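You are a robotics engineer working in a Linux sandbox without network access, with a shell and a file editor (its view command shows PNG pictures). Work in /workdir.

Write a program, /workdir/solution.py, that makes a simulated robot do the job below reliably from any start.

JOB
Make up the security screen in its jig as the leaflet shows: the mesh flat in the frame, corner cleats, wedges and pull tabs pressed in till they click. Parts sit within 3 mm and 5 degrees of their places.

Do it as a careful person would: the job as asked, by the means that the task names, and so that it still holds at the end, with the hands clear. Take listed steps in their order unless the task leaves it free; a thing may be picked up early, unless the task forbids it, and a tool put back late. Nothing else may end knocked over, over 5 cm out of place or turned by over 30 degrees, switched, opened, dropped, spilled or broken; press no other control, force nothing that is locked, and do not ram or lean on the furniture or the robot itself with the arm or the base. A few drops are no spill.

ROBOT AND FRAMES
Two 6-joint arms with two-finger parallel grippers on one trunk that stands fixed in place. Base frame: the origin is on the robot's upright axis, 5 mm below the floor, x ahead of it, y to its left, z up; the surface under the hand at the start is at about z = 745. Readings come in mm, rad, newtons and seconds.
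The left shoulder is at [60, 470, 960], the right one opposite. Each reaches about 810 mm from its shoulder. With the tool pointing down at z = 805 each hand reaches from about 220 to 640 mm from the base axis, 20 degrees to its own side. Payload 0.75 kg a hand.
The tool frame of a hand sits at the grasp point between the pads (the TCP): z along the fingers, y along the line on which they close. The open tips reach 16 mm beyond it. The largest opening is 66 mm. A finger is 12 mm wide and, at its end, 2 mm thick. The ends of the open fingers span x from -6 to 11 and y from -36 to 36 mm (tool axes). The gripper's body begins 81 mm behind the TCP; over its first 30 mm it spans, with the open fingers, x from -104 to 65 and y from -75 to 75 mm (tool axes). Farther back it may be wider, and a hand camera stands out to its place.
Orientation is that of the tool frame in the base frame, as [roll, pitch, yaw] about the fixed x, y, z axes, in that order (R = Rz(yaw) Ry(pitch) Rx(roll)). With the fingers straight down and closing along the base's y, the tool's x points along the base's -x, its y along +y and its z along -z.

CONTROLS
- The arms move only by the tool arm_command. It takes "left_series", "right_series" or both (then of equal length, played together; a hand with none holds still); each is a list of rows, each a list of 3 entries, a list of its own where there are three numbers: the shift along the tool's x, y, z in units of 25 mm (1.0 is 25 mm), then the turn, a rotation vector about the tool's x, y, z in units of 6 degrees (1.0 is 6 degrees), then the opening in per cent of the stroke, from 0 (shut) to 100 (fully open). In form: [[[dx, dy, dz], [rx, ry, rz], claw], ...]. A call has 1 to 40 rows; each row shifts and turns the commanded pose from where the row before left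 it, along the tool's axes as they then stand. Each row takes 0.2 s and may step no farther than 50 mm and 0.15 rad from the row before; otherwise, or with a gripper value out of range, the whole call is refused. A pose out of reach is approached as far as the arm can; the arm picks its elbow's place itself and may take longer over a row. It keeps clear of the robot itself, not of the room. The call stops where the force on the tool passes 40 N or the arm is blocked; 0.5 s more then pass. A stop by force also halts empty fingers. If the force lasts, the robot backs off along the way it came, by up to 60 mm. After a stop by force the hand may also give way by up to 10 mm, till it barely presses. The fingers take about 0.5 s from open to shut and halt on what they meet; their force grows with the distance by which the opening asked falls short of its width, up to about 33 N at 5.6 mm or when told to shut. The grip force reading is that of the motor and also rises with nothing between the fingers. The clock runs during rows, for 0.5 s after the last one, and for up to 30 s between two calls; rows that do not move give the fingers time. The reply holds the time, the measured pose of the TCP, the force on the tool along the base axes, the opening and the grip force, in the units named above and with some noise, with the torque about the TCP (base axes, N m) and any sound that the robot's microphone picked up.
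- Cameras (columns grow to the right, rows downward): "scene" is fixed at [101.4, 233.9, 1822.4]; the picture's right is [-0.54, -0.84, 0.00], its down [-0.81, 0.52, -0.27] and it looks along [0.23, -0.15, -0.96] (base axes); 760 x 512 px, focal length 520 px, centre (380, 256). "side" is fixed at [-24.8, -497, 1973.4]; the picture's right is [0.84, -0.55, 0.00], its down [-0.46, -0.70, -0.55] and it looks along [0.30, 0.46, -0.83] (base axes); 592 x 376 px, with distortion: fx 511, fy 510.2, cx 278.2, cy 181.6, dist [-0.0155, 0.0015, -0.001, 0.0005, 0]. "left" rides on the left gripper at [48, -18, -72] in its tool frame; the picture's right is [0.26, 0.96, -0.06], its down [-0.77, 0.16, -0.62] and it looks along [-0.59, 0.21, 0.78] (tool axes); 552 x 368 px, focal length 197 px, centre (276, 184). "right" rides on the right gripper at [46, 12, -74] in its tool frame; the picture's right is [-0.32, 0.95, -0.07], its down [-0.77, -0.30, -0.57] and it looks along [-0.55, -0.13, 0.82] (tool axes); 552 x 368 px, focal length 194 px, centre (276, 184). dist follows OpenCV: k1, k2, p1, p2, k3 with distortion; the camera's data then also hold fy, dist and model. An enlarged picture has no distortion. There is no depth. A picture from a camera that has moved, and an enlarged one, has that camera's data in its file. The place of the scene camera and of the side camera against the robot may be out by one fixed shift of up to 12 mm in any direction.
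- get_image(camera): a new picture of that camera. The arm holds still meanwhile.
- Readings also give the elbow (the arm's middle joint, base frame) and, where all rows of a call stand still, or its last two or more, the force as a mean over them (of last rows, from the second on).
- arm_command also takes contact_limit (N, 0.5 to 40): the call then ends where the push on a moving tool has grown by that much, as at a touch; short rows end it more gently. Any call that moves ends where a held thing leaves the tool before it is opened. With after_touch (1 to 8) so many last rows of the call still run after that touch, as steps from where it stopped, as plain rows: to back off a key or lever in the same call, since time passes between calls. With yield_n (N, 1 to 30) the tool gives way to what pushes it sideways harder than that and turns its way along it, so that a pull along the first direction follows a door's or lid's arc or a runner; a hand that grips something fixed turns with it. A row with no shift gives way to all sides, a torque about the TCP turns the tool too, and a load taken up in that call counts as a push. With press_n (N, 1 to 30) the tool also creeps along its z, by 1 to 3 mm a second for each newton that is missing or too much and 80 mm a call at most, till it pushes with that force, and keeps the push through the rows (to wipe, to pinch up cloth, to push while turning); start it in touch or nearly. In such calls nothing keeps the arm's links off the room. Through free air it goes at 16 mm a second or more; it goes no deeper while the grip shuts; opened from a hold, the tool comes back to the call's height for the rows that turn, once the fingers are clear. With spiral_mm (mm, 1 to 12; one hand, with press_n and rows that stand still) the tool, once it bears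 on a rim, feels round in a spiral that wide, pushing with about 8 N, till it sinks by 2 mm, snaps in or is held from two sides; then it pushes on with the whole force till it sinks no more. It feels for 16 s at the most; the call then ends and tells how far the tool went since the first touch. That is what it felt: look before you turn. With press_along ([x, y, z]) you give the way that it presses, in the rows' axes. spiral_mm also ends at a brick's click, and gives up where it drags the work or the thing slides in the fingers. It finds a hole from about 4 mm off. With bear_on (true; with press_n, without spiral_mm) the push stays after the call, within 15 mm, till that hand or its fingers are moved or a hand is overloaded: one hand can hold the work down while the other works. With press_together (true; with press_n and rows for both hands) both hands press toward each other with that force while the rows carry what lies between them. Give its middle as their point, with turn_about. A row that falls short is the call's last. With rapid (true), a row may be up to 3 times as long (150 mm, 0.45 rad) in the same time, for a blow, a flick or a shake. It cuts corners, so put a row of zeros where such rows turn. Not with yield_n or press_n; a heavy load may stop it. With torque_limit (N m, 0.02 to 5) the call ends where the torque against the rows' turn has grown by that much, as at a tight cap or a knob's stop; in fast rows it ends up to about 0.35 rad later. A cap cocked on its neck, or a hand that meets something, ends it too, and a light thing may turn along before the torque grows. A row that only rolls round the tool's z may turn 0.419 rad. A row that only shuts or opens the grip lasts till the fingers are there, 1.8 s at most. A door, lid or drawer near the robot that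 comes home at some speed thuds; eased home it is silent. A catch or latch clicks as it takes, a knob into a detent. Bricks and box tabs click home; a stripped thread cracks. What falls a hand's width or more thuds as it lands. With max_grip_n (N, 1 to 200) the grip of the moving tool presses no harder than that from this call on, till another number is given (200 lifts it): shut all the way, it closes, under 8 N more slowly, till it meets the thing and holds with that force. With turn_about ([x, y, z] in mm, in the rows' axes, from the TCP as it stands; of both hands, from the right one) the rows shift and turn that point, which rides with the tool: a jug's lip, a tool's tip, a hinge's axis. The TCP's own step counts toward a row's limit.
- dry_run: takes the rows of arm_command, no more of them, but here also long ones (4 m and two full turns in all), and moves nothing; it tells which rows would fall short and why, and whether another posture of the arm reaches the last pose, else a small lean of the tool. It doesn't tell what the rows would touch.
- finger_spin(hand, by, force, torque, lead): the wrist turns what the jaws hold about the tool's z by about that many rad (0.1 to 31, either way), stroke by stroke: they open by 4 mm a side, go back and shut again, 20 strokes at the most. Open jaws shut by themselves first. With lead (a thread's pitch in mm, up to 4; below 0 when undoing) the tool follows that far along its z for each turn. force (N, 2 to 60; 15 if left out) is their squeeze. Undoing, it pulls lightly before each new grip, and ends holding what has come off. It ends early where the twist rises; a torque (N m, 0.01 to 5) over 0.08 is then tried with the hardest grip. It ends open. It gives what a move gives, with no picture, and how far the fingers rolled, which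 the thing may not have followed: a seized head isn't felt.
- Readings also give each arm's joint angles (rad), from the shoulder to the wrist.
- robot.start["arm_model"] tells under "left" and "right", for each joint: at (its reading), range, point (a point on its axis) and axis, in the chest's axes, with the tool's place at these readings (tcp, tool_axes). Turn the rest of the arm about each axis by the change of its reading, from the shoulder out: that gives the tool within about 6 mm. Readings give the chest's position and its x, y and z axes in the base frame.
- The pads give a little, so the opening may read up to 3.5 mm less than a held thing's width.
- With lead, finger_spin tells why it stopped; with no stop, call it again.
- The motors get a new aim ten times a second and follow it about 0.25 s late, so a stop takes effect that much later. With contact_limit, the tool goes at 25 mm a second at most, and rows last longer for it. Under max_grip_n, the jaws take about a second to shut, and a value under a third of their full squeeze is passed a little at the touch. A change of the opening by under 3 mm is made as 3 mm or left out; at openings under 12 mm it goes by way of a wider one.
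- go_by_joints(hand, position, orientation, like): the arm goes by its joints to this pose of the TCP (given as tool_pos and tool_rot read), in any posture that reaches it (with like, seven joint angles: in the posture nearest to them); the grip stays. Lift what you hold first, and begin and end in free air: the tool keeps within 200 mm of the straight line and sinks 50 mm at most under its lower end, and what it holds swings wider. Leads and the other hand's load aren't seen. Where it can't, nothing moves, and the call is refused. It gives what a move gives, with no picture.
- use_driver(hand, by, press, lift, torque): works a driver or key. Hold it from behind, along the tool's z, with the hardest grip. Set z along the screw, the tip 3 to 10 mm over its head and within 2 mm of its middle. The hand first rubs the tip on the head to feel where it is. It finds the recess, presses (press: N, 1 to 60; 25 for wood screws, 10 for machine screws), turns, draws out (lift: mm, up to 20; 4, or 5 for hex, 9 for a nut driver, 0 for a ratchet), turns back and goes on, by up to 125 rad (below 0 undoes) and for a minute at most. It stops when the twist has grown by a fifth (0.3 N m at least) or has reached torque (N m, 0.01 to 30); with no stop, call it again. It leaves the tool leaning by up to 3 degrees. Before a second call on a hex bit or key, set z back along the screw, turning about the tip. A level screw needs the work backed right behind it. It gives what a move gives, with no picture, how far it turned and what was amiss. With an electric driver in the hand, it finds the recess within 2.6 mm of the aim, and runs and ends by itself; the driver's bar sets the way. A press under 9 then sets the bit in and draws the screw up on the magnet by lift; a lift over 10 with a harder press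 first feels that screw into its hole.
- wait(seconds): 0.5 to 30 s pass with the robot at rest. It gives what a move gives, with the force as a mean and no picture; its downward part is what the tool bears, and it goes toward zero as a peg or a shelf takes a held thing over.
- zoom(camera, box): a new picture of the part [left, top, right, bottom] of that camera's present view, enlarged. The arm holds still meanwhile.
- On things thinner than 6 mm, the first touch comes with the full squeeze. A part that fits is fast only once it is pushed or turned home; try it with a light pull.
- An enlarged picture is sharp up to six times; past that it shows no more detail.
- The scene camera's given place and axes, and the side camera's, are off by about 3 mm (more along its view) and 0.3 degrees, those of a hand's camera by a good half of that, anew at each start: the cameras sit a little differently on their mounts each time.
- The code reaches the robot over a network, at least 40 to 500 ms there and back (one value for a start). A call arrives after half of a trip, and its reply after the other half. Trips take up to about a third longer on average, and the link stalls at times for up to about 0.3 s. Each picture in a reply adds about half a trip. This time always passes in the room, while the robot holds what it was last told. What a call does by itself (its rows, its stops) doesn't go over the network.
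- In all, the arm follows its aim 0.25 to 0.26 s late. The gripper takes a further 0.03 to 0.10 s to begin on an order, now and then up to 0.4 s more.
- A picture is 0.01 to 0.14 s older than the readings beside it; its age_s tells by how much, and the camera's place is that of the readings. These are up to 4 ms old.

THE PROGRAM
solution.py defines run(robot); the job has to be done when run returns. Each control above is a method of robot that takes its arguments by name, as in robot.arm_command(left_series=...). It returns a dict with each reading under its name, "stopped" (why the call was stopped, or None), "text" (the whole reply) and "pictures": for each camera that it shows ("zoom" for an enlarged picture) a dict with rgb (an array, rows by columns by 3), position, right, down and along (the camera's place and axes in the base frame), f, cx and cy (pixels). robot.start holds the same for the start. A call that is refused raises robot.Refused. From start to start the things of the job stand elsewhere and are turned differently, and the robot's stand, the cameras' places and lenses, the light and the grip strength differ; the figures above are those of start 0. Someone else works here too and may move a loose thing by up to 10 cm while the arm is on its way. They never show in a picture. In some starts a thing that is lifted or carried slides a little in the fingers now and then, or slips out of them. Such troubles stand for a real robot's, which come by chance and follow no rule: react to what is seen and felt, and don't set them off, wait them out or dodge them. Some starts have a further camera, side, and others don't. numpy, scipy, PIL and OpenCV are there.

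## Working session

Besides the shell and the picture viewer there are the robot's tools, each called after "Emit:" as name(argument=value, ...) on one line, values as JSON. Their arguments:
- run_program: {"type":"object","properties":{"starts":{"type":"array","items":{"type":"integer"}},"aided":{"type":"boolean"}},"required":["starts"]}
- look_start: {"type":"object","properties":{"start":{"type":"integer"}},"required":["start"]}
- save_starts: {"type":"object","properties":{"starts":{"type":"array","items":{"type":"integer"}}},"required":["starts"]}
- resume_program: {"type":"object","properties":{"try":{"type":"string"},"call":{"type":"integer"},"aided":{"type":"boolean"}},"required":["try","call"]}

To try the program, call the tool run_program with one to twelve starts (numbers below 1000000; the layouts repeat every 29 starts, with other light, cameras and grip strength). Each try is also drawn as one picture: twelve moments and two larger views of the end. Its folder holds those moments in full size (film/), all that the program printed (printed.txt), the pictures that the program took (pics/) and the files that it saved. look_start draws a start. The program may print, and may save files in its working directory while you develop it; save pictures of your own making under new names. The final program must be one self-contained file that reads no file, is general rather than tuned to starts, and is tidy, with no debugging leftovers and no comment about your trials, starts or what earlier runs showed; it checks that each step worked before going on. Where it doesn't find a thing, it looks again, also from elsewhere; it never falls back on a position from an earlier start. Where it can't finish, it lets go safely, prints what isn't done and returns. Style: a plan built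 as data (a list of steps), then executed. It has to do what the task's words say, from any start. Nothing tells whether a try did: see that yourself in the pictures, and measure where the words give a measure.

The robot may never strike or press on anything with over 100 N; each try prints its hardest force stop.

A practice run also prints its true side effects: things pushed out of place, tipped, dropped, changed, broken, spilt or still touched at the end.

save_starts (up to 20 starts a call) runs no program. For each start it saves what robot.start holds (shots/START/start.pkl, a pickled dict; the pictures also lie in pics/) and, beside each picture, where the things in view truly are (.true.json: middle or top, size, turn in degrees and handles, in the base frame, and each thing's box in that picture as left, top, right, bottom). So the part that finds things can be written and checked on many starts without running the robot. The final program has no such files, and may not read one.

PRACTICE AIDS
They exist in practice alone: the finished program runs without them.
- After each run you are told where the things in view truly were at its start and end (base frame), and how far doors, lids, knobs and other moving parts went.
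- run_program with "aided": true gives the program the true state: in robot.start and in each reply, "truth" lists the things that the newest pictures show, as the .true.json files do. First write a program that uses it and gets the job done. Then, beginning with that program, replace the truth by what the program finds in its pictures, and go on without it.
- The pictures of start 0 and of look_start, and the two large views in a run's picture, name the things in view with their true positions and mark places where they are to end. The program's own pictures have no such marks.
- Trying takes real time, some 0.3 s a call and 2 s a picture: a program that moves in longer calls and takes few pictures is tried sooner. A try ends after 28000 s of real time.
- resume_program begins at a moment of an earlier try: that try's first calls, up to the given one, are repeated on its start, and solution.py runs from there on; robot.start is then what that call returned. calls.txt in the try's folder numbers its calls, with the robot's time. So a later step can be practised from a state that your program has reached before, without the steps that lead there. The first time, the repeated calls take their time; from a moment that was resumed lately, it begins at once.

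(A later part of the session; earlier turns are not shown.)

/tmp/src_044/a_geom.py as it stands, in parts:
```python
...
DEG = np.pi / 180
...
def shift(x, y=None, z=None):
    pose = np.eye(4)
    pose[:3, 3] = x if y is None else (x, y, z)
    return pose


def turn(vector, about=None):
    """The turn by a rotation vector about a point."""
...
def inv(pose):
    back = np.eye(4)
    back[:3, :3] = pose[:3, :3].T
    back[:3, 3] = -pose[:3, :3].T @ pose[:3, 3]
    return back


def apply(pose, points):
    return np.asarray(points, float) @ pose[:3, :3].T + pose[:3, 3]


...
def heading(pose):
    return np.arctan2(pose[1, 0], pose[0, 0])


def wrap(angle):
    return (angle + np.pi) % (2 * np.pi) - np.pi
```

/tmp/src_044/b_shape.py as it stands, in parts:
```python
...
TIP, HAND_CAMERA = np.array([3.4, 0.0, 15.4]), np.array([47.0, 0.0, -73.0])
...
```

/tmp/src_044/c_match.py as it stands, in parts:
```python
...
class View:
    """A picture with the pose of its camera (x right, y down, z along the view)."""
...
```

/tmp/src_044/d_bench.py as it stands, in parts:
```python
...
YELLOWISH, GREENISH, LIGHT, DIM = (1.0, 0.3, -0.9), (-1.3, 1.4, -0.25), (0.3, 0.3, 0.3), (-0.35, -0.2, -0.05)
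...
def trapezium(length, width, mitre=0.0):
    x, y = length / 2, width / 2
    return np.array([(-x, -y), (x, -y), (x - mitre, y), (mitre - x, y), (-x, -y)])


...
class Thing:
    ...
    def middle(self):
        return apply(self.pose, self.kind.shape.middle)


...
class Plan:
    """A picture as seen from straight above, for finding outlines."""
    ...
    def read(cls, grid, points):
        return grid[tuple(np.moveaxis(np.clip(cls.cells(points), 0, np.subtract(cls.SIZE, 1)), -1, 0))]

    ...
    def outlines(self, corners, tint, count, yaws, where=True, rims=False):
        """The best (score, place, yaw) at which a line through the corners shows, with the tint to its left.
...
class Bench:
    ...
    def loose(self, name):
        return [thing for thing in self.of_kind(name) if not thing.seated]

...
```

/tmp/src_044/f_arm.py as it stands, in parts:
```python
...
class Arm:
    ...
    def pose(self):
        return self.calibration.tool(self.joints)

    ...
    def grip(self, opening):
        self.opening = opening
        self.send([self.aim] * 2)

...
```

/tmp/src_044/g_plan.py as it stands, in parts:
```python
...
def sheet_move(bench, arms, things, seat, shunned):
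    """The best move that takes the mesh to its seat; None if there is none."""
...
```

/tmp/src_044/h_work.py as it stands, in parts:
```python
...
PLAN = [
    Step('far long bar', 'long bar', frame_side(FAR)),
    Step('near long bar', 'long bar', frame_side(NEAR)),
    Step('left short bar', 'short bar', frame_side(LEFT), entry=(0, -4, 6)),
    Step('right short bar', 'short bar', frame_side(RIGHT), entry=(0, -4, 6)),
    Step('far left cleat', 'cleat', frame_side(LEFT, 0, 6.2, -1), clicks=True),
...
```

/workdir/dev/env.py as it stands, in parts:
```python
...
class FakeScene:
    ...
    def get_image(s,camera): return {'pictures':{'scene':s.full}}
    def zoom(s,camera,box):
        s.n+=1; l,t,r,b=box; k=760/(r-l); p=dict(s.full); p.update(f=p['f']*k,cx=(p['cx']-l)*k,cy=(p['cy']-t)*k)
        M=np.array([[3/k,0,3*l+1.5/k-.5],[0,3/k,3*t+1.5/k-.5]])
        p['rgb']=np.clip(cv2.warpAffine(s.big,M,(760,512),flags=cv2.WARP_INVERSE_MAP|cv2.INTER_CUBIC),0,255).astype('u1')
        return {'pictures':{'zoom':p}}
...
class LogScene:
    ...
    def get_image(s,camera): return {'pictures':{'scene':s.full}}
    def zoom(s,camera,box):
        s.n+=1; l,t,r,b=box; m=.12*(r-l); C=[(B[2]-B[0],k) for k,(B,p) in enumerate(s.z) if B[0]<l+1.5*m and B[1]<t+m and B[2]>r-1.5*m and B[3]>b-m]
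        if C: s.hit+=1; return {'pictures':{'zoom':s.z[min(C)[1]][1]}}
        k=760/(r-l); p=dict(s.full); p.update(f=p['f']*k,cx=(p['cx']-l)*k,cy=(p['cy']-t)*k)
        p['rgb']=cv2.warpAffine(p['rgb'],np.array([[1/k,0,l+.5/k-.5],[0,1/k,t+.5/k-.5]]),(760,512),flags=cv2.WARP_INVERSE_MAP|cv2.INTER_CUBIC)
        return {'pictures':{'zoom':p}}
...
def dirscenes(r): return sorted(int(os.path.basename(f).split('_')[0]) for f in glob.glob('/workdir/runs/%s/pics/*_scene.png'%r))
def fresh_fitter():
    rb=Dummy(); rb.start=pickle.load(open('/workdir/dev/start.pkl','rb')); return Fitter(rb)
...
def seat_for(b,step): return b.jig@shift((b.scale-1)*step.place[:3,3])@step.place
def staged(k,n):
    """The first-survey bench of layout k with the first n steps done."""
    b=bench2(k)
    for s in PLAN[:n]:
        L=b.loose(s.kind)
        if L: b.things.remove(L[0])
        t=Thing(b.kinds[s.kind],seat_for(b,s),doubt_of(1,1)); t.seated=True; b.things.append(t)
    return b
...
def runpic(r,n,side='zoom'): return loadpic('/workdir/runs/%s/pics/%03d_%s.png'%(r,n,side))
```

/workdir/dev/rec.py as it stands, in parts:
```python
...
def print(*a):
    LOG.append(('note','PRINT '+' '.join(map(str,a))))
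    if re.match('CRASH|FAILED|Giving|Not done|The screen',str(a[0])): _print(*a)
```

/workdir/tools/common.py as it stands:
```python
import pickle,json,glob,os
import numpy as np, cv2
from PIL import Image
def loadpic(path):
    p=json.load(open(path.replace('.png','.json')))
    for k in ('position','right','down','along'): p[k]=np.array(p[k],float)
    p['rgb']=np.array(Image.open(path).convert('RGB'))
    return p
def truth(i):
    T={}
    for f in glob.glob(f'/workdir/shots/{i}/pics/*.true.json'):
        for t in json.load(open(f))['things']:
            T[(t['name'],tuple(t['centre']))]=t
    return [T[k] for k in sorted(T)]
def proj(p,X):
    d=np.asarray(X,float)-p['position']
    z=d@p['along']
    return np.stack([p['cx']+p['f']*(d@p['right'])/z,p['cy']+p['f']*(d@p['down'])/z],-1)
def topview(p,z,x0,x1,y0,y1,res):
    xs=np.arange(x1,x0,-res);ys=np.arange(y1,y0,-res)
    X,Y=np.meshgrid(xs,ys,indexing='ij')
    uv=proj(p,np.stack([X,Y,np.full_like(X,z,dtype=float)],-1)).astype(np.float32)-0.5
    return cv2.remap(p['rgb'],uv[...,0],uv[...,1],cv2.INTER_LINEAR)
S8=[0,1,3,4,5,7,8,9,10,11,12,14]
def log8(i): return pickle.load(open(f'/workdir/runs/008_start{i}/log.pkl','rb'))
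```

```bash
cd /workdir && cat dev/dbg.py dev/rec.py dev/drop.py; cat dev/env.py; grep -n -i -A12 "def rest_shape\|def mesh_shape\|REST_" src/b_shape.py | head -80
```

```text
import pickle,os
np.set_printoptions(linewidth=200,suppress=True,precision=1)
def note(*a): LOG.append(('note',' '.join(str(x) for x in a)))
def tw(a,b,about=None):
    t=twist_between(a,b,about); return np.r_[t[:3],t[3:]/DEG]
_arr=Arm.arrive
def arrive(s,pose,*a,**k):
    _arr(s,pose,*a,**k); LOG.append(('move','arrive %s lag %s'%(tw(pose,s.pose),((joints_of(s.side,s.aim)-s.joints)*1000).round().astype(int))))
Arm.arrive=arrive
_gl=Arm.glide
def glide(s,step,*a,**k):
    p=shift(step)@s.pose; r=_gl(s,step,*a,**k); LOG.append(('move','glide %s err %s'%(step,tw(p,s.pose)))); return r
Arm.glide=glide
def save_state(f):
    b=f.bench
    A=[({k:v for k,v in vars(a).items() if k not in('robot','calibration','load')},vars(a.calibration),a in f.parked,a in f.calibrated) for a in f.arms]
    T=[{**vars(t),'kind':t.kind.name} for t in b.things]
    LOG.append(('state',pickle.dumps((A,T,(b.footprints,np.packbits(b.beyond_table),b.earlier.tones.astype('f2')),b.scale,{k:v.pose for k,v in b.fixtures.items()}))))
def load_state(f,blob):
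    A,T,fp,s,F=pickle.loads(blob)
    b=f.bench
    if isinstance(fp,tuple):
        fp,bt,tn=fp; b.beyond_table=np.unpackbits(bt).reshape(Plan.SIZE)>0; b.earlier=Plan.__new__(Plan); b.earlier.tones=tn.astype('f4')
    b.footprints=fp; b.scale=s; b.kinds=part_kinds(s)
    b.fixtures.update({k:Body({'jig':Shape(jig_solids(),s),'leaflet':Shape(leaflet_solids()),'rest':Shape(rest_solids())}[k],v) for k,v in F.items() if k in('jig','leaflet','rest')})
    b.things=[]
    for d in T:
        t=Thing(None,None,None); vars(t).update(d); t.kind=b.kinds[t.kind]; b.things.append(t)
    for a,(v,c,p,k) in zip(f.arms,A):
        vars(a).update(v); vars(a.calibration).update(c)
        if p: f.parked.add(a)
        if k: f.calibrated.add(a)
RESUME=[]; LAST=99
_co=Fitter.carry_out; _init=Fitter.__init__
def init(f,robot):
    _init(f,robot); f.skip=0
    if robot.start['time']>1:
        for run_ in RESUME:
            t=None
            for l in pickle.load(open('/workdir/runs/%s/log.pkl'%run_,'rb')):
                if l[0]=='call' and isinstance(l[4],dict): t,n=l[4].get('time'),l[1]
                if l[0]=='state' and t and abs(t-robot.start['time'])<.15 and not f.skip: load_state(f,l[1]); f.skip=sum(t.seated for t in f.bench.things); robot.n=n
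        assert f.skip,'no state'
def carry_out(f,step):
    k=[s.title for s in PLAN].index(step.title)
    if k<f.skip or k>LAST: return
    note('STEP',k,step.title); _co(f,step); save_state(f)
Fitter.carry_out=carry_out; Fitter.__init__=init
def logged(cls,name,fmt):
    old=getattr(cls,name)
    def new(s,*a,**k):
        try: r=old(s,*a,**k)
        except Trouble as e: note('  !',name,e); raise
        note('  ',name,fmt(s,r,*a)); return r
    setattr(cls,name,new)
def seat_of(f): return f.bench.jig@shift((f.bench.scale-1)*f.step.place[:3,3])@f.step.place
def off(f,t):
    g=nearest_alike(t,seat_of(f)); return tw(np.eye(4),inv(g)@t.pose,t.kind.shape.middle)
def gtxt(m): return '%s cost %.1f at %s z %s'%(m.arm.side,m.cost,apply(m.grip.pose,TIP),np.degrees(np.arcsin(m.grip.pose[:2,2])).round())
for n in ('seat','spread'): logged(Fitter,n,lambda f,r,m:'%s off %s click %s'%(gtxt(m),off(f,m.thing),m.thing.clicked))
for n in ('relay','haul','tumble','rescue'): logged(Fitter,n,lambda f,r,m:'%s to %s'%(gtxt(m),m.thing.middle))
logged(Fitter,'pick',lambda f,r,m:'w %.1f in hand %s'%(m.arm.width,tw(np.eye(4),m.grip.pose@m.arm.load_in_tool,apply(m.grip.pose,TIP))))
logged(Fitter,'touch',lambda f,r,*a:'%.1f'%r)
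logged(Fitter,'lower',lambda f,r,m,*a:'%s'%tw(np.eye(4),inv(m.goal)@m.arm.pose@m.arm.load_in_tool,m.thing.kind.shape.middle))
logged(Fitter,'inspect',lambda f,r,a,t:'%s'%off(f,t))
logged(Fitter,'watch_sheet',lambda f,r,t:'%s %s'%(off(f,t),np.array(misfit(t,seat_of(f)))))
logged(Fitter,'survey',lambda f,r,*a:' '.join('%s%.1f%s%s'%(''.join(w[0] for w in t.kind.name.split())+'?'*bool(t.unclear),t.merit,t.middle.round().astype(int),'' if t.pose[2,2]>.95 else '/%d'%np.degrees(np.arccos(t.pose[2,2]))) for t in f.bench.things if not t.seated and t.kind.name==f.step.kind))
logged(Arm,'press',lambda a,r,F:'%s %s'%(F,r))
def true_of(t):
    for l in LOG[::-1]:
        if l[0]=='call' and isinstance(l[4],dict) and l[4].get('pictures'):
            T=[(np.linalg.norm(np.array(x['centre'])-t.middle),k,x) for k,x in enumerate(l[4].get('truth',[])) if t.kind.name.split()[-1] in x['name'] and 'board' not in x['name'] and 'rest' not in x['name']]
            if not T: return ''
            x=min(T)[2]; return 'TRUE d%s tilt %d vs %.0f'%((np.array(x['centre'])-t.middle).round().astype(int),x['tilt'],np.degrees(np.arccos(min(1,t.pose[2,2]))))
logged(Fitter,'watch_load',lambda f,r,a,*x:true_of(a.load))
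logged(Fitter,'review',lambda f,r,a,t,s:'%s %s %s'%(r,off(f,t),true_of(t)))
import pickle,traceback,time
CAP=1400
SIDE=open('side.bin','w+b')
class Lazy:
    def __init__(s,b): SIDE.seek(0,2); s.a,s.n=SIDE.tell(),len(b); SIDE.write(b.tobytes())
    def __reduce__(s): SIDE.seek(s.a); return np.frombuffer,(SIDE.read(s.n),'u1')
_run=run; _match=match; LOG=[]
SHAPES={}; LASTPIC=[0]; _vi=View.__init__; _wo=View.woven
def vinit(s,*a,**k): _vi(s,*a,**k); s.n=LASTPIC[0]; s.wov=None
def woven(s,*a): v=_wo(s,*a); v.wov=a; return v
View.__init__=vinit; View.woven=woven; _si=Shape.__init__
def sinit(s,solids,scale=1.0): _si(s,solids,scale); s.key=len(SHAPES); SHAPES[s.key]=([tuple(x) for x in solids],scale)
Shape.__init__=sinit; LOG.append(('shapes',SHAPES))
def match(sights,bodies,pivot,doubt):
    m=_match(sights,bodies,pivot,doubt); t=twist_between(np.eye(4),m.motion,pivot); B=lambda bs:[(b.shape.key,b.pose.astype('f4')) for b in bs]
    who=[f.name for f in traceback.extract_stack()[:-1] if f.name not in('new','<genexpr>')]
    LOG.append(('match','.'.join(who[-2:]),m.share,m.count,t,([(v.n,v.wov,v.pose.copy(),B(o)) for v,o in sights],B(bodies),np.array(pivot),doubt.copy()),m.score)); return m
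class Rec:
    def __init__(s,r): s.r=r; s.start=r.start; s.Refused=r.Refused; s.n=0; LOG.append(('start',s.strip(r.start)))
    def strip(s,r):
        d=dict(r)
        if d.get('pictures'): d['pictures']={k:{a:(Lazy(cv2.imencode('.png',np.asarray(b))[1]) if a=='rgb' else b) for a,b in p.items()} for k,p in d['pictures'].items()}
        return d
    def __getattr__(s,name):
        def call(**k):
            if s.n>CAP: raise SystemExit('call cap')
            s.n+=1; LASTPIC[0]=s.n; who=[f.name for f in traceback.extract_stack()[-10:-1]]
            try: r=getattr(s.r,name)(**k)
            except s.r.Refused as e: LOG.append(('call',s.n,name,k,str(e),who)); raise
            LOG.append(('call',s.n,name,k,s.strip(r),who)); return r
        return call
def run(robot):
    try: _run(Rec(robot))
    except Exception: print('CRASH',traceback.format_exc(limit=-2)[-420:])
    finally:
        with open('log.pkl','wb') as fh: p=pickle.Pickler(fh); p.fast=True; p.dump(LOG)
        SIDE.truncate(0)

_print=print
def print(*a):
    LOG.append(('note','PRINT '+' '.join(map(str,a))))
    if re.match('CRASH|FAILED|Giving|Not done|The screen',str(a[0])): _print(*a)
RNG=np.random.default_rng(); DROPS=Counter([RNG.choice(['long wedge','short wedge']),RNG.choice(['cleat','tab'])])
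_pick=Fitter.pick; _send=Arm.send
def pick(f,move):
    t=move.thing; move.arm.fuse=None
    if DROPS[t.kind.name]>0 and not getattr(f,'dropped',None)==f.step.title and (t.pose[2,2]>.9 or t.kind.name=='tab'): move.arm.fuse=int(RNG.integers(3,32)); Arm.f=f
    _pick(f,move)
def send(a,aims,touching=False):
    if a.load and getattr(a,'fuse',None):
        if len(aims)>=a.fuse:
            n,a.fuse=a.fuse,None; _send(a,aims[:n],touching); t,a.load=a.load,None; DROPS[t.kind.name]-=1; a.f.dropped=a.f.step.title
            a.opening=a.width+12; _send(a,(aims+aims[-1:]*3)[n:n+3],touching); note('   DROP',a.tip); a.grip(0); raise Lost(t,'slipped out of the fingers')
        a.fuse-=len(aims)
    return _send(a,aims,touching)
Fitter.pick=pick; Arm.send=send
import sys,glob,pickle,time,os
os.environ.setdefault('OMP_NUM_THREADS','1');os.environ.setdefault('OPENBLAS_NUM_THREADS','1')
sys.path.insert(0,'/workdir/tools')
from common import loadpic,log8,S8,truth,Image
for f in sorted(glob.glob('/workdir/src/*.py')): exec(compile(open(f).read(),f,'exec'))
np.set_printoptions(linewidth=200,suppress=True,precision=2)
def overlay(view,bodies,others=(),g=0.7,im=None,col=(0,255,255)):
    if im is None: im=np.ascontiguousarray((255*(view.rgb/255.)**g).astype('uint8'))
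    e=visible_edges(view,bodies,list(others))
    if len(e.points)==0: return im
    pl,ev=edge_peaks(view,e,3,2); ok=((abs(pl)<1.2*e.blur[:,None])&(ev>.3)).any(1)
    for u,o in zip(view.project(e.points)[0],ok): cv2.circle(im,(int(u[0]*16),int(u[1]*16)),12,col if o else (255,0,0),-1,cv2.LINE_AA,4)
    return im
def sheet(ims,cols=3,w=480,out='/tmp/a.png'):
    h=int(w*ims[0].shape[0]/ims[0].shape[1]); ims=[cv2.resize(i,(w,h),interpolation=cv2.INTER_AREA) for i in ims]
    while len(ims)%cols: ims.append(ims[0]*0)
    Image.fromarray(np.vstack([np.hstack(ims[k:k+cols]) for k in range(0,len(ims),cols)])).save(out)
def label(im,t): cv2.putText(im,t,(4,16),0,.55,(0,0,0),3);cv2.putText(im,t,(4,16),0,.55,(255,255,0),1); return im
def readpose(s,h):
    T=shift(np.array(s[h+'_tool_pos'],float));T[:3,:3]=Rotation.from_euler('xyz',s[h+'_tool_rot']).as_matrix();return T
class FakeScene:
    def __init__(s,i):
        L=log8(i); s.L=L
        s.full=[l for l in L if l[0]=='pic' and l[2]=='full'][0]; s.truth=pickle.load(open('/workdir/dev/truth%d.pkl'%i,'rb')); s.full=s.full[4]
        T=[l[1]['rgb'].astype('f4') for l in L if l[0]=='tile']; F=cv2.resize(s.full['rgb'].astype('f4'),(2280,1536))
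        for k in range(9):
            r=F[k//3*512:][:512,k%3*760:][:,:760]; T[k]=T[k]*np.median((r+1)/(T[k]+1))
        s.big=np.vstack([np.hstack(T[k:k+3]) for k in(0,3,6)]); s.n=0
    def get_image(s,camera): return {'pictures':{'scene':s.full}}
    def zoom(s,camera,box):
        s.n+=1; l,t,r,b=box; k=760/(r-l); p=dict(s.full); p.update(f=p['f']*k,cx=(p['cx']-l)*k,cy=(p['cy']-t)*k)
        M=np.array([[3/k,0,3*l+1.5/k-.5],[0,3/k,3*t+1.5/k-.5]])
        p['rgb']=np.clip(cv2.warpAffine(s.big,M,(760,512),flags=cv2.WARP_INVERSE_MAP|cv2.INTER_CUBIC),0,255).astype('u1')
        return {'pictures':{'zoom':p}}
def loadbench(i):
    s,F,T=pickle.load(open('/workdir/dev/bench/bench%d.pkl'%i,'rb')); b=Bench(None); b.scale=s; b.kinds=part_kinds(s)
    b.fixtures.update({k:Body({'jig':Shape(jig_solids(),s),'leaflet':Shape(leaflet_solids()),'rest':Shape(rest_solids())}[k],v) for k,v in F.items() if k in('jig','leaflet','rest')})
    b.things=[Thing(b.kinds[n],p,doubt_of(1,1)) for n,p in T if abs(p[1,3])<590 or p[1,3]>0]; b.footprints=np.vstack([apply(p,s.corners) for s,p in [b.fixtures['jig']]+[t.body for t in b.things]]); return b
def topmap(b,extra=(),k=0.36):
    im=np.full((int(760*k),int(1400*k),3),235,'u1'); P=lambda p:np.c_[(700-p[:,1])*k,(900-p[:,0])*k].round().astype('i4')
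    for s in SHOULDERS.values():
        for r in (590,700): cv2.circle(im,tuple(int(v) for v in P(s[None])[0]),int(r*k),(150,150,255),1,cv2.LINE_AA)
    for shape,pose in sorted([*b.bodies(),*extra],key=lambda o:o.pose[2,3]):
        cv2.fillConvexPoly(im,cv2.convexHull(P(apply(pose,shape.corners))),[int(c*.85) for c in shape.colours[0]],cv2.LINE_AA)
    return im
def loadlog(r): return pickle.load(open('/workdir/runs/%s/log.pkl'%r,'rb'))
def logpic(L,n):
    c=[l for l in L if l[0]=='call' and l[1]==n][0]; p=dict(list(c[4]['pictures'].values())[0]); p['rgb']=cv2.imdecode(p['rgb'],1); return p
def picnums(L,a,b): return [l[1] for l in L if l[0]=='call' and a<=l[1]<=b and l[2] in('get_image','zoom') and isinstance(l[4],dict)]
def bright(p,g=.7): return np.ascontiguousarray((255*(p['rgb']/255.)**g).astype('u1'))
class Replay:
    def __init__(s,r):
        s.L=loadlog(r); s.S=[l[1] for l in s.L if l[0]=='shapes'][0]; s.cache={}; s.M=[]; n=0
        for l in s.L:
            if l[0]=='call': n=l[1]
            if l[0]=='match': s.M.append((n,l))
    def shape(s,k):
        if k not in s.cache: s.cache[k]=Shape([Solid(*x) for x in s.S[k][0]],s.S[k][1])
        return s.cache[k]
    def B(s,bs): return [Body(s.shape(k),p.astype(float)) for k,p in bs]
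    def args(s,l):
        sights,bodies,pivot,doubt=l[5]; out=[]
        for n,w,pose,o in sights:
            v=View(logpic(s.L,n),pose); out.append((v.woven(w[0]) if w else v,s.B(o)))
        return out,s.B(bodies),pivot,doubt
    def pick(s,who,a=0,b=1e9): return [(n,l) for n,l in s.M if a<=n<=b and re.search(who,l[1])]
    def draw(s,n,l,again=False,k=0,filt=False):
        sights,bodies,pivot,doubt=s.args(l)
        if again: m=match(sights,bodies,pivot,doubt); M,sh=m.motion,m.share
        else: M,sh=twisted(np.eye(4),l[4],pivot),l[2]
        v,o=sights[k]
        return label(overlay(v,[Body(b.shape,M@b.pose) for b in bodies],o,im=np.ascontiguousarray((v.smooth*1.5).clip(0,255).astype('u1')) if filt else None),'%d %s %.2f'%(n,l[1],sh))
class Dummy: pass
def state_at(r,n,L=None):
    """Fitter as saved at the last step end before call n."""
    L=L or loadlog(r); k=0; blob=None
    for l in L:
        if l[0]=='call': k=l[1]
        if l[0]=='state' and k<=n: blob=l[1]
    rb=Dummy(); rb.start=dict([l[1] for l in L if l[0]=='start'][0]); rb.start['pictures']={k:{**p,'rgb':cv2.imdecode(p['rgb'],1)} for k,p in rb.start['pictures'].items()}
    f=Fitter(rb); src=open('/workdir/dev/dbg.py').read(); exec(src[src.index('def load_state'):src.index('RESUME=')],globals()); load_state(f,blob); return f
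def scenes(L): return [l[1] for l in L if l[0]=='call' and l[2]=='get_image' and l[3]['camera']=='scene']
class LogScene:
    """Serves a logged scene picture and the logged zooms that followed it."""
    def __init__(s,L,n):
        s.full=logpic(L,n); s.z=[]; s.hit=s.n=0
        for l in L:
            if l[0]=='call' and l[1]==n: s.truth=l[4].get('truth')
            if l[0]=='call' and l[1]>n:
                if l[2]!='zoom': break
                s.z.append((np.array(l[3]['box']),logpic(L,l[1])))
    def get_image(s,camera): return {'pictures':{'scene':s.full}}
    def zoom(s,camera,box):
        s.n+=1; l,t,r,b=box; m=.12*(r-l); C=[(B[2]-B[0],k) for k,(B,p) in enumerate(s.z) if B[0]<l+1.5*m and B[1]<t+m and B[2]>r-1.5*m and B[3]>b-m]
        if C: s.hit+=1; return {'pictures':{'zoom':s.z[min(C)[1]][1]}}
        k=760/(r-l); p=dict(s.full); p.update(f=p['f']*k,cx=(p['cx']-l)*k,cy=(p['cy']-t)*k)
        p['rgb']=cv2.warpAffine(p['rgb'],np.array([[1/k,0,l+.5/k-.5],[0,1/k,t+.5/k-.5]]),(760,512),flags=cv2.WARP_INVERSE_MAP|cv2.INTER_CUBIC)
        return {'pictures':{'zoom':p}}
class DirScene(LogScene):
    """Serves a scene picture of a plain try, and the zooms that followed it."""
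    def __init__(s,r,n):
        d='/workdir/runs/%s/pics/'%r; s.full=loadpic(d+'%03d_scene.png'%n); s.z=[]; s.hit=s.n=0; k=n+1
        while os.path.exists(d+'%03d_zoom.png'%k):
            p=loadpic(d+'%03d_zoom.png'%k); m=p['f']/s.full['f']; l,t=s.full['cx']-p['cx']/m,s.full['cy']-p['cy']/m; h,w=p['rgb'].shape[:2]
            s.z.append((np.array([l,t,l+w/m,t+h/m]),p)); k+=1
def dirscenes(r): return sorted(int(os.path.basename(f).split('_')[0]) for f in glob.glob('/workdir/runs/%s/pics/*_scene.png'%r))
def fresh_fitter():
    rb=Dummy(); rb.start=pickle.load(open('/workdir/dev/start.pkl','rb')); return Fitter(rb)
def bench2(i):
    s,F,T,fp,bt,con=pickle.load(open('/workdir/dev/b2/%d.pkl'%i,'rb')); b=Bench(None); b.scale=s; b.kinds=part_kinds(s); b.footprints=fp; b.beyond_table=np.unpackbits(bt).reshape(Plan.SIZE)>0
    b.fixtures.update({k:Body({'jig':Shape(jig_solids(),s),'leaflet':Shape(leaflet_solids()),'rest':Shape(rest_solids())}[k],v) for k,v in F.items() if k in('jig','leaflet','rest')})
    b.things=[Thing(b.kinds[n],p,doubt_of(1,1),m) for n,p,m,u in T]; b.latest=Dummy(); b.latest.contrast=con.astype('f4'); return b
def seat_for(b,step): return b.jig@shift((b.scale-1)*step.place[:3,3])@step.place
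def staged(k,n):
    """The first-survey bench of layout k with the first n steps done."""
    b=bench2(k)
    for s in PLAN[:n]:
        L=b.loose(s.kind)
        if L: b.things.remove(L[0])
        t=Thing(b.kinds[s.kind],seat_for(b,s),doubt_of(1,1)); t.seated=True; b.things.append(t)
    return b
def gtxt(T): return 'tip %s z %s y %s'%(apply(T,TIP).round(),T[:3,2].round(2),T[:3,1].round(2))
def meshruns():
    D={}
    for f in glob.glob('/workdir/dev/mesh_*.pkl'): D.update(pickle.load(open(f,'rb')))
    return dict(sorted(D.items()))
def framed(scale,jig,n=8):
    b=Bench(None); b.scale=scale; b.kinds=part_kinds(scale); b.fixtures['jig']=Body(Shape(jig_solids(),scale),jig)
    for s in PLAN[:n]:
        t=Thing(b.kinds[s.kind],seat_for(b,s),doubt_of(1,1)); t.seated=True; b.things.append(t)
    return b
def runpic(r,n,side='zoom'): return loadpic('/workdir/runs/%s/pics/%03d_%s.png'%(r,n,side))
117:PLATE, STOP_HEIGHT, REST_HEIGHT, BOARD_FLOOR = 12.0, 6.8, 26.5, 9.0
118-MESH_LONG, MESH_SHORT, WIRE_PITCH = 90.0, 60.0, 60 / 23
119-
120-
121-def jig_solids():
122-    """Origin in the middle of the plate's top, x along the long bars."""
123-    solids = [block((-140, 140), (-110, 110), (-PLATE, 0), YELLOW, 1.5)]
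124-    stops = (((120.4, 134.4), (44.4, 104.4)), ((74.4, 122.4), (90.4, 104.4)), ((58, 83.6), (28, 53.6)))
125-    for (a, b), (xs, ys) in itertools.product(QUARTERS, stops):
126-        solids.append(block(np.multiply(a, xs), np.multiply(b, ys), (0, STOP_HEIGHT), BROWN, top=(2, 3)))
127-    return solids
128-
129-
--
164:def rest_solids():
165-    """The room that the rest takes up under the mesh, however it is turned."""
166:    rest = block((-51, 51), (-29, 29), (0, REST_HEIGHT - 3), BROWN)
167-    return [Solid(apply(turn(angle * DEG * Z), rest.rings), BROWN) for angle in (-30, 0, 30)]
168-
169-
170-def board_solids():
171-    """Origin under the middle of the wedge board, x along its four grooves."""
172-    walls = (-78, -66.3, -59.7, -24.3, -17.7, 17.7, 24.3, 59.7, 66.3, 78)
173-    return ([block((-70, 70), (-78, 78), (0, BOARD_FLOOR), YELLOW)]
174-            + [block((-70, 70), ys, (BOARD_FLOOR, 16), YELLOW) for ys in zip(walls[::2], walls[1::2])])
175-
176-
177-TIP, HAND_CAMERA = np.array([3.4, 0.0, 15.4]), np.array([47.0, 0.0, -73.0])
178-FINGER_SECTIONS = ((15.4, -1.3, 8.6, -0.1, 0.7), (-30, -16.3, 17.9, 3.6, 20.5), (-62, -30, 26, 5, 36))
```

View /workdir/runs/044_start458/pics/435_scene.png

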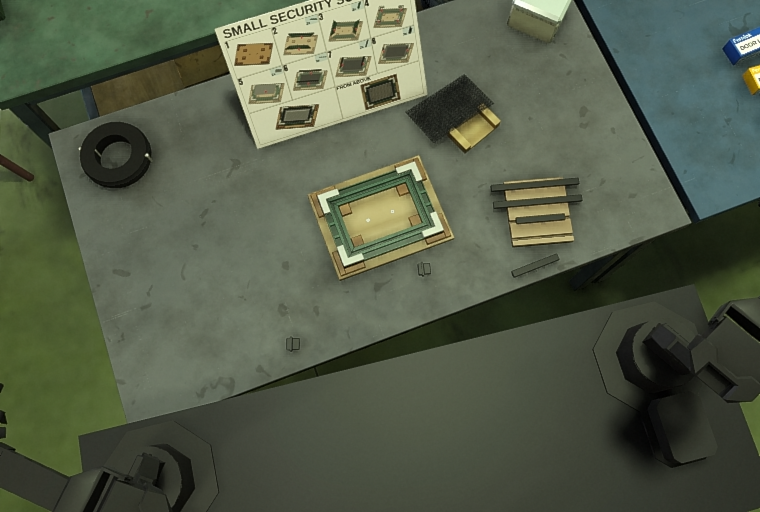

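```bash
cd /workdir && cat > dev/probe.py <<'EOF'
def run(robot):
    s = robot.start
    print(s['right_tool_pos'], s['right_tool_rot'], s['right_grip_width'], s['right_force'], s['right_joint angles'], s['stopped'])
    r = robot.get_image(camera='right')
    print([t for t in r.get('truth', []) if 'mesh' in t['name'] or 'rest' in t['name']])
    robot.zoom(camera='scene', box=[380, 50, 570, 178])
EOF
cp dev/probe.py solution.py
```

```text
(no output)
```

Emit:
resume_program(try="044_start458", call=438, aided=true)

```text
start 458: the program ran to its end; ended at 946 s after 2 calls; force stops 0; side effects: the hand isn't clear of ss mesh; picture: runs/045_start458/film.png
truly, at the start (base frame, mm): long frame bar middle [628.0, 104.0, 742.0], turned 90.0 degrees; short frame bar middle [562.0, 219.0, 742.0], turned -79.0 degrees; long frame bar middle [461.0, 283.0, 742.0], turned 98.0 degrees; short frame bar middle [367.0, 212.0, 742.0], turned -52.0 degrees; steel mesh sheet middle [639.0, -298.0, 761.0], turned -56.0 degrees; corner cleat middle [230.0, 382.0, 743.0], turned -3.0 degrees; long mesh wedge middle [478.0, -389.0, 751.0], turned -99.0 degrees; corner cleat middle [362.0, -188.0, 743.0], turned -108.0 degrees; short mesh wedge middle [400.0, -377.0, 751.0], turned 81.0 degrees; pull tab middle [266.0, 191.0, 742.0], turned -13.0 degrees; corner cleat middle [276.0, 125.0, 743.0], turned -86.0 degrees; long mesh wedge middle [439.0, -383.0, 751.0], turned -99.0 degrees; corner cleat middle [293.0, 25.0, 743.0], turned -55.0 degrees; short mesh wedge middle [306.0, -338.0, 743.0], turned 98.0 degrees; pull tab middle [355.0, -110.0, 742.0], turned -9.0 degrees; wedge board middle [420.0, -380.0, 743.0], turned -99.0 degrees
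truly, at the end (base frame, mm): long frame bar middle [425.0, -55.0, 753.0], turned -83.0 degrees; short frame bar middle [502.0, -142.0, 753.0], turned 7.0 degrees; long frame bar middle [557.0, -40.0, 753.0], turned 97.0 degrees; short frame bar middle [480.0, 47.0, 753.0], turned -173.0 degrees; steel mesh sheet middle [703.0, -258.0, 751.0], turned -70.0 degrees; corner cleat middle [419.0, 34.0, 760.0], turned -173.0 degrees; long mesh wedge middle [478.0, -389.0, 751.0], turned -99.0 degrees; corner cleat middle [441.0, -144.0, 760.0], turned -83.0 degrees; short mesh wedge middle [400.0, -377.0, 751.0], turned 81.0 degrees; pull tab middle [266.0, 191.0, 742.0], turned -13.0 degrees; corner cleat middle [541.0, 49.0, 760.0], turned 97.0 degrees; long mesh wedge middle [439.0, -383.0, 751.0], turned -99.0 degrees; corner cleat middle [563.0, -129.0, 760.0], turned 7.0 degrees; short mesh wedge middle [306.0, -338.0, 743.0], turned 98.0 degrees; pull tab middle [355.0, -110.0, 742.0], turned -9.0 degrees; mesh rest middle [641.0, -299.0, 748.0], turned -63.0 degrees
[631.5, -228.1, 788.5] [-2.297, 0.017, -1.475] 23.0 [7.3, 3.8, -4.7] [0.489, 0.81, 0.0, 1.504, -1.501, 0.281, 0.209] None
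[{'name': 'steel mesh sheet', 'centre': [703.0, -258.0, 751.0], 'size': [167.0, 111.0, 2.0], 'yaw': -70.0, 'tilt': 13, 'foot_top_z': [736.0, 766.0]}, {'name': 'long mesh wedge', 'centre': [478.0, -389.0, 751.0], 'size': [192.0, 15.0, 14.0], 'yaw': -99.0, 'tilt': 0, 'foot_top_z': [744.0, 758.0]}, {'name': 'short mesh wedge', 'centre': [400.0, -377.0, 751.0], 'size': [106.0, 15.0, 14.0], 'yaw': 81.0, 'tilt': 0, 'foot_top_z': [744.0, 758.0]}, {'name': 'long mesh wedge', 'centre': [439.0, -383.0, 751.0], 'size': [192.0, 15.0, 14.0], 'yaw': -99.0, 'tilt': 0, 'foot_top_z': [744.0, 758.0]}, {'name': 'short mesh wedge', 'centre': [306.0, -338.0, 743.0], 'size': [106.0, 15.0, 14.0], 'yaw': 98.0, 'tilt': 0, 'foot_top_z': [736.0, 750.0]}, {'name': 'mesh rest', 'centre': [641.0, -299.0, 748.0], 'size': [105.0, 59.0, 24.0], 'yaw': -63.0, 'tilt': 0, 'foot_top_z': [736.0, 760.0]}]
```

```bash
cd /workdir && cp dev/solution_044.py solution.py; ls runs | tail -2
```

```text
044_start458
045_start458
```

```bash
cd /workdir && ls runs/045_start458/pics; python3 - <<'EOF'
from PIL import Image
import glob,json
fs=['runs/044_start458/pics/423_right.png']+sorted(glob.glob('runs/045_start458/pics/*right.png'))[-1:]+sorted(glob.glob('runs/045_start458/pics/*zoom.png'))[-1:]
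s=Image.new('RGB',(3*552,368))
for k,f in enumerate(fs):
    s.paste(Image.open(f).resize((552,368)).point(lambda v:int(255*(v/255)**.7)),(k*552,0)); print(f,open(f[:-4]+'.json').read().replace('\n','').replace(' ','')[:300])
s.save('/tmp/a.png')
EOF
```

```text
494_right.json
494_right.png
495_zoom.json
495_zoom.png
runs/044_start458/pics/423_right.png {"position":[520.1,-385.9,816.1],"right":[-0.6923,0.3093,-0.6519],"down":[-0.1512,0.8213,0.5502],"along":[0.7056,0.4794,-0.5218],"f":193.8,"cx":276.0,"cy":184.0,"age_s":0.079}
runs/045_start458/pics/494_right.png {"position":[573.5,-286.1,826.3],"right":[-0.6517,0.1838,-0.7359],"down":[-0.3731,0.767,0.522],"along":[0.6603,0.6147,-0.4314],"f":193.8,"cx":276.0,"cy":184.0,"age_s":0.074}
runs/045_start458/pics/495_zoom.png {"position":[1.9,78.2,2164.1],"right":[-0.2344,-0.9721,0.0],"down":[-0.9339,0.2252,-0.2778],"along":[0.2701,-0.0651,-0.9606],"f":2804.0,"cx":0.0,"cy":824.0,"age_s":0.077}
```

View /tmp/a.png

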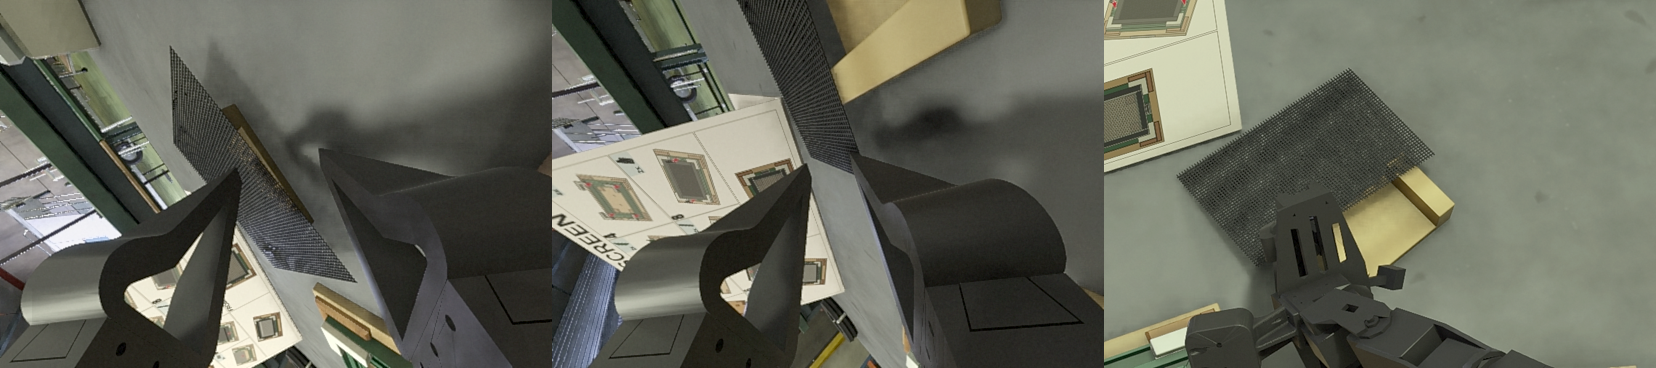

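```bash
cd /workdir && sed -n 396,417p runs/044_start458/calls.txt; echo; ls runs/044_start437/pics | grep png | awk -F_ '$1>=360 && $1<=420' | tr '\n' ' '; cat runs/044_start437/printed.txt; sed -n 150,168p src/b_shape.py; cat src/c_match.py | sed -n 1,331p | grep -n "^def \|^class \|    def "
```

```text
396 854.2 s zoom
397 855.3 s zoom
398 856.3 s zoom
399 857.3 s zoom
400 862.6 s go_by_joints
401 869.4 s arm_command
402 869.9 s get_image
403 875.2 s arm_command
404 877.3 s arm_command
405 877.7 s get_image
406 880.4 s arm_command
407 881.8 s arm_command
408 883.6 s arm_command
409 885.4 s arm_command
410 887.2 s arm_command
411 888.8 s arm_command
412 890.7 s arm_command
413 892.1 s arm_command
414 893.9 s arm_command
415 900.3 s arm_command
416 900.8 s get_image
417 901.6 s zoom

365_left.png 375_scene.png 378_right.png 381_right.png 393_scene.png 394_zoom.png 395_zoom.png 398_right.png 400_right.png 408_right.png 410_right.png 418_right.png mesh: the mesh slipped out of the fingers
left short wedge: the short wedge is not where it was
The screen is made up.
            block((-tongue, tongue), (-3, 3), (0, 7), DARK, foot=(1.1, 1.4))]


def tab_solids():
    """Origin under the middle of the plug, x along it."""
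    return [block((-13, 13), (-5.8, 5.8), (0, 7.8), DARK, foot=(1.2, 1.8)),
            block((-16, 16), (-6.7, 6.7), (7.8, 12), DARK, 0.9),
            block((-13, 13), (-3.5, 3.5), (12, 28.6), DARK, 2.0)]


def mesh_solids():
    return [block((-MESH_LONG, MESH_LONG), (-MESH_SHORT, MESH_SHORT), (0, 2), DARK)]


def rest_solids():
    """The room that the rest takes up under the mesh, however it is turned."""
    rest = block((-51, 51), (-29, 29), (0, REST_HEIGHT - 3), BROWN)
    return [Solid(apply(turn(angle * DEG * Z), rest.rings), BROWN) for angle in (-30, 0, 30)]

7:class View:
10:    def __init__(self, picture, pose=None):
22:    def project(self, points):
27:    def rays(self, pixels):
32:    def shows(self, pixels, margin=4):
35:    def woven(self, point):
46:def sample(image, pixels):
51:def first_hits(view, pixels, bodies, floor):
65:def heights_under(points, bodies, floor):
76:def drawings(view, pixels, bodies, floor):
88:def likeness(view, body, others, floor, cast):
93:    def features(tones):
97:    def misfit(bodies):
113:def visible_edges(view, bodies, others, most=700):
154:def edge_rates(view, edges, pivot):
162:def edge_evidence(steps, contrast, half):
168:def edge_peaks(view, edges, reach, count):
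184:def draws(covariance, count):
192:def distinct(twists, scores, rates, spacing, count):
203:def rough_twists(view, edges, pivot, doubt, count):
210:    def scores(twists, blur):
226:def settle(rates, peaks, edges, stiffness, pull, twists, windows):
244:def match(sights, bodies, pivot, doubt):
252:    def refined(motion, reach, starts, windows):
281:def best_guess(sights, shape, pivot, guesses):
288:def match_weave(view, body):
295:    def pixels():
298:    def grain():
302:    def ripple(axis, middles=marks, breadth=3.3):
326:def doubt_of(shifts, turns, axes=np.eye(3)):
```

```bash
cd /workdir && ls shots | tr '\n' ' '; ls dev | tr '\n' ' '; cat > /tmp/t1.py <<'EOF'
exec(open('/workdir/dev/env.py').read())
import json
R={}
for d in sorted(glob.glob('/workdir/shots/*'),key=lambda d:int(d.split('/')[-1])):
    k=int(d.split('/')[-1]); T={}
    for f in glob.glob(d+'/pics/*.true.json'):
        j=json.load(open(f)); j=j if isinstance(j,list) else j.get('things',j)
        for t in j:
            if 'mesh sheet' in t['name'] or 'rest' in t['name']: T[t['name']]=t
    print(k,k%29,[(n[:9],t.get('centre'),t.get('yaw'),t.get('size')) for n,t in T.items()])
EOF
python3 /tmp/t1.py | cut -c1-200
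```

```text
0 1 10 11 12 13 14 2 3 4 5 6 7 8 9 b2 bench cap.py dbg.py dims.py dims_bar.py dims_fing.py dims_jig.py dims_rest.py drop.py ends040.txt ends041.txt env.py lib0.py measure.py mesh_a_0.pkl mesh_a_1.pkl mesh_b_0.pkl mesh_b_1.pkl mid.py mk_mesh.py mk_scenes.py mk_slid.py mkbench.py old_shape.py probe.py rec.py refind.py rehearse.py solution_040.py solution_043.py solution_044.py start.pkl t_cal.py t_change.py t_draw.py t_exam.py t_face.py t_hand.py t_like.py t_like2.py t_mesh.py t_mesh9.py t_phantom.py t_plan.py t_push.py t_refind.py t_release.py t_route.py t_slid.py t_slide.py t_survey.py t_survey2.py t_weave.py t_weave2.py truth0.pkl truth1.pkl truth10.pkl truth11.pkl truth12.pkl truth14.pkl truth3.pkl truth4.pkl truth5.pkl truth7.pkl truth8.pkl truth9.pkl x1.py x2.py x3.py x4.py x4b.py x5.py x6.py 0 0 [('steel mes', [523.0, -199.0, 772.0], -80.0, [180.0, 120.0, 2.0])]
1 1 [('steel mes', [599.0, -198.0, 770.0], -120.0, [170.0, 113.0, 2.0])]
2 2 [('steel mes', [626.0, -219.0, 758.0], 119.0, [184.0, 123.0, 2.0])]
3 3 [('steel mes', [532.0, -178.0, 775.0], -65.0, [172.0, 114.0, 2.0]), ('mesh rest', [537.0, -177.0, 762.0], -82.0, [99.0, 55.0, 25.0])]
4 4 [('steel mes', [614.0, -211.0, 764.0], -116.0, [176.0, 117.0, 2.0])]
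5 5 [('steel mes', [586.0, -474.0, 766.0], 70.0, [176.0, 117.0, 2.0])]
6 6 [('steel mes', [601.0, -210.0, 770.0], 113.0, [194.0, 129.0, 2.0])]
7 7 [('steel mes', [599.0, -322.0, 769.0], -89.0, [193.0, 128.0, 2.0])]
8 8 [('steel mes', [670.0, -276.0, 763.0], 71.0, [190.0, 126.0, 2.0])]
9 9 [('steel mes', [558.0, -196.0, 761.0], -78.0, [194.0, 129.0, 2.0])]
10 10 [('steel mes', [579.0, -419.0, 772.0], 116.0, [177.0, 118.0, 2.0])]
11 11 [('steel mes', [583.0, -217.0, 764.0], 78.0, [184.0, 123.0, 2.0])]
12 12 [('steel mes', [596.0, -310.0, 764.0], 107.0, [188.0, 125.0, 2.0])]
13 13 [('steel mes', [601.0, -312.0, 768.0], -70.0, [186.0, 123.0, 2.0])]
14 14 [('steel mes', [508.0, -443.0, 763.0], 91.0, [189.0, 126.0, 2.0])]
```

```bash
cd /workdir && ls runs | awk -F_ '{print $1}' | sort -u | tr '\n' ' '; cat > /tmp/t2.py <<'EOF'
exec(open('/workdir/dev/env.py').read())
runs={}
for d in sorted(glob.glob('/workdir/runs/04[0134]_start*')):
    r=os.path.basename(d); k=int(r.split('start')[1])%29
    if os.path.exists(d+'/pics') and dirscenes(r) and 'made up' in open(d+'/printed.txt').read(): runs[k]=r
f=fresh_fitter(); OUT={}
for k in range(27):
    if k not in runs or k%2!=int(sys.argv[1]): continue
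    b=staged(k,8); mesh=b.loose('mesh')[0]
    r=runs[k]; p=Plan(View(runpic(r,dirscenes(r)[-1],'scene')),b.beyond_table)
    where=np.linalg.norm(Plan.PLACES-mesh.middle[:2],axis=2)<30
    sc,pl,yaw=p.outlines(trapezium(103,58),YELLOWISH,1,(0,np.pi),where)[0]
    m=sheet_move(b,f.arms,[mesh],seat_for(b,PLAN[8]),[])
    tip=apply(m.grip.pose,TIP); w=apply(mesh.pose,tip)
    rest=shift(*pl,0)@turn(yaw*Z); c=apply(inv(rest),mesh.middle)[:2]; t=apply(inv(rest),w)[:2]
    d=c-t; y=c[1]+d[1]/abs(d[0])*(51-c[0]*np.sign(d[0]))
    OUT[k]=rest
    print(k,r,'score %.2f'%sc,'off',(pl-mesh.middle[:2]).round(),'rel yaw %.0f'%(wrap(2*(yaw-heading(mesh.pose)))/2/DEG),'tip',tip[:2].round(),'z',m.grip.pose[:2,2],'cost %.1f'%m.cost,'far rail hit at %.0f'%y,np.degrees(m.grip.steeper),flush=True)
pickle.dump(OUT,open('/tmp/rest%s.pkl'%sys.argv[1],'wb'))
EOF
python3 /tmp/t2.py 0 > /tmp/o0 & python3 /tmp/t2.py 1 > /tmp/o1; wait; cat /tmp/o0 /tmp/o1 | sort -n
```

```text
002 003 004 005 006 007 008 009 010 011 012 013 014 015 016 017 018 019 020 021 022 023 024 025 026 027 028 029 030 031 032 033 034 035 036 037 039 040 041 042 043 044 045 0 041_start348 score 0.87 off [19. 14.] rel yaw 5 tip [-76.   0.] z [ 1. -0.] cost 0.0 far rail hit at 17 [0. 0.]
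1 043_start407 score 0.90 off [-12. -10.] rel yaw 24 tip [-71.   0.] z [ 1. -0.] cost 1.0 far rail hit at -29 [7. 7.]
2 044_start437 score 0.95 off [19.  3.] rel yaw 7 tip [-79.  42.] z [ 0.88 -0.47] cost 4.2 far rail hit at -12 [14.  0.]
3 043_start409 score 0.91 off [ 8. -5.] rel yaw -16 tip [-72.  23.] z [ 1. -0.] cost 1.8 far rail hit at 6 [14.  0.]
4 041_start352 score 0.89 off [13. -3.] rel yaw 24 tip [-73.   0.] z [ 1. -0.] cost 0.1 far rail hit at -8 [0. 0.]
5 044_start440 score 0.87 off [ 4. -3.] rel yaw -2 tip [-74.   0.] z [ 1. -0.] cost 0.0 far rail hit at 6 [0. 0.]
6 044_start441 score 0.92 off [12. -2.] rel yaw -22 tip [-84.  19.] z [ 0.88 -0.47] cost 2.0 far rail hit at 20 [0. 7.]
7 041_start355 score 0.92 off [14. -8.] rel yaw 8 tip [-82.  26.] z [ 1. -0.] cost 0.3 far rail hit at -6 [0. 0.]
8 044_start443 score 0.82 off [-7.  2.] rel yaw 31 tip [-80.  25.] z [ 1. -0.] cost 0.3 far rail hit at -69 [0. 0.]
9 040_start328 score 0.92 off [18.  6.] rel yaw -17 tip [-83.  26.] z [ 1. -0.] cost 0.3 far rail hit at 17 [0. 0.]
10 044_start445 score 0.96 off [ -5. -12.] rel yaw -5 tip [-76.  40.] z [ 0.88 -0.47] cost 3.9 far rail hit at -28 [14.  0.]
11 041_start359 score 0.94 off [16. -9.] rel yaw 0 tip [-77.   0.] z [ 1. -0.] cost 0.0 far rail hit at 18 [0. 0.]
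12 044_start447 score 0.93 off [ 5. -3.] rel yaw -8 tip [-80.  20.] z [ 0.95 -0.31] cost 1.4 far rail hit at -0 [7. 0.]
13 044_start448 score 0.99 off [9. 2.] rel yaw -12 tip [-80.  20.] z [ 0.95 -0.31] cost 2.0 far rail hit at 6 [14.  0.]
14 040_start333 score 0.89 off [13. -6.] rel yaw -6 tip [-80.   0.] z [ 1. -0.] cost 0.3 far rail hit at 18 [0. 0.]
15 043_start421 score 0.83 off [ 14. -16.] rel yaw -9 tip [-70.   0.] z [ 1. -0.] cost 0.1 far rail hit at 23 [0. 0.]
16 041_start364 score 0.89 off [  4. -16.] rel yaw -2 tip [-73.  19.] z [ 0.95 -0.31] cost 0.6 far rail hit at -6 [0. 0.]
17 044_start452 score 0.97 off [ 26. -12.] rel yaw -5 tip [-82.  19.] z [ 0.88 -0.47] cost 3.3 far rail hit at 17 [7. 7.]
18 044_start424 score 0.83 off [-3. -3.] rel yaw 34 tip [-73.   0.] z [ 1. -0.] cost 0.0 far rail hit at -37 [0. 0.]
19 041_start367 score 0.98 off [ 11. -15.] rel yaw 23 tip [-72.  18.] z [ 0.95 -0.31] cost 0.3 far rail hit at -21 [0. 0.]
20 044_start455 score 0.91 off [-2.  5.] rel yaw -32 tip [77.  0.] z [-1.  0.] cost 4.7 far rail hit at -31 [7. 0.]
21 043_start427 score 0.83 off [16.  0.] rel yaw 0 tip [-81.  21.] z [ 0.95 -0.31] cost 0.4 far rail hit at 3 [0. 0.]
22 041_start370 score 0.95 off [  3. -11.] rel yaw -16 tip [-75.  19.] z [ 0.95 -0.31] cost 0.6 far rail hit at 5 [0. 0.]
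23 041_start371 score 0.93 off [21. -7.] rel yaw -5 tip [-73.  35.] z [ 0.73 -0.68] cost 6.7 far rail hit at 2 [14.  7.]
24 043_start430 score 0.96 off [24. -5.] rel yaw 10 tip [-72.  23.] z [ 1. -0.] cost 0.6 far rail hit at 1 [0. 0.]
```

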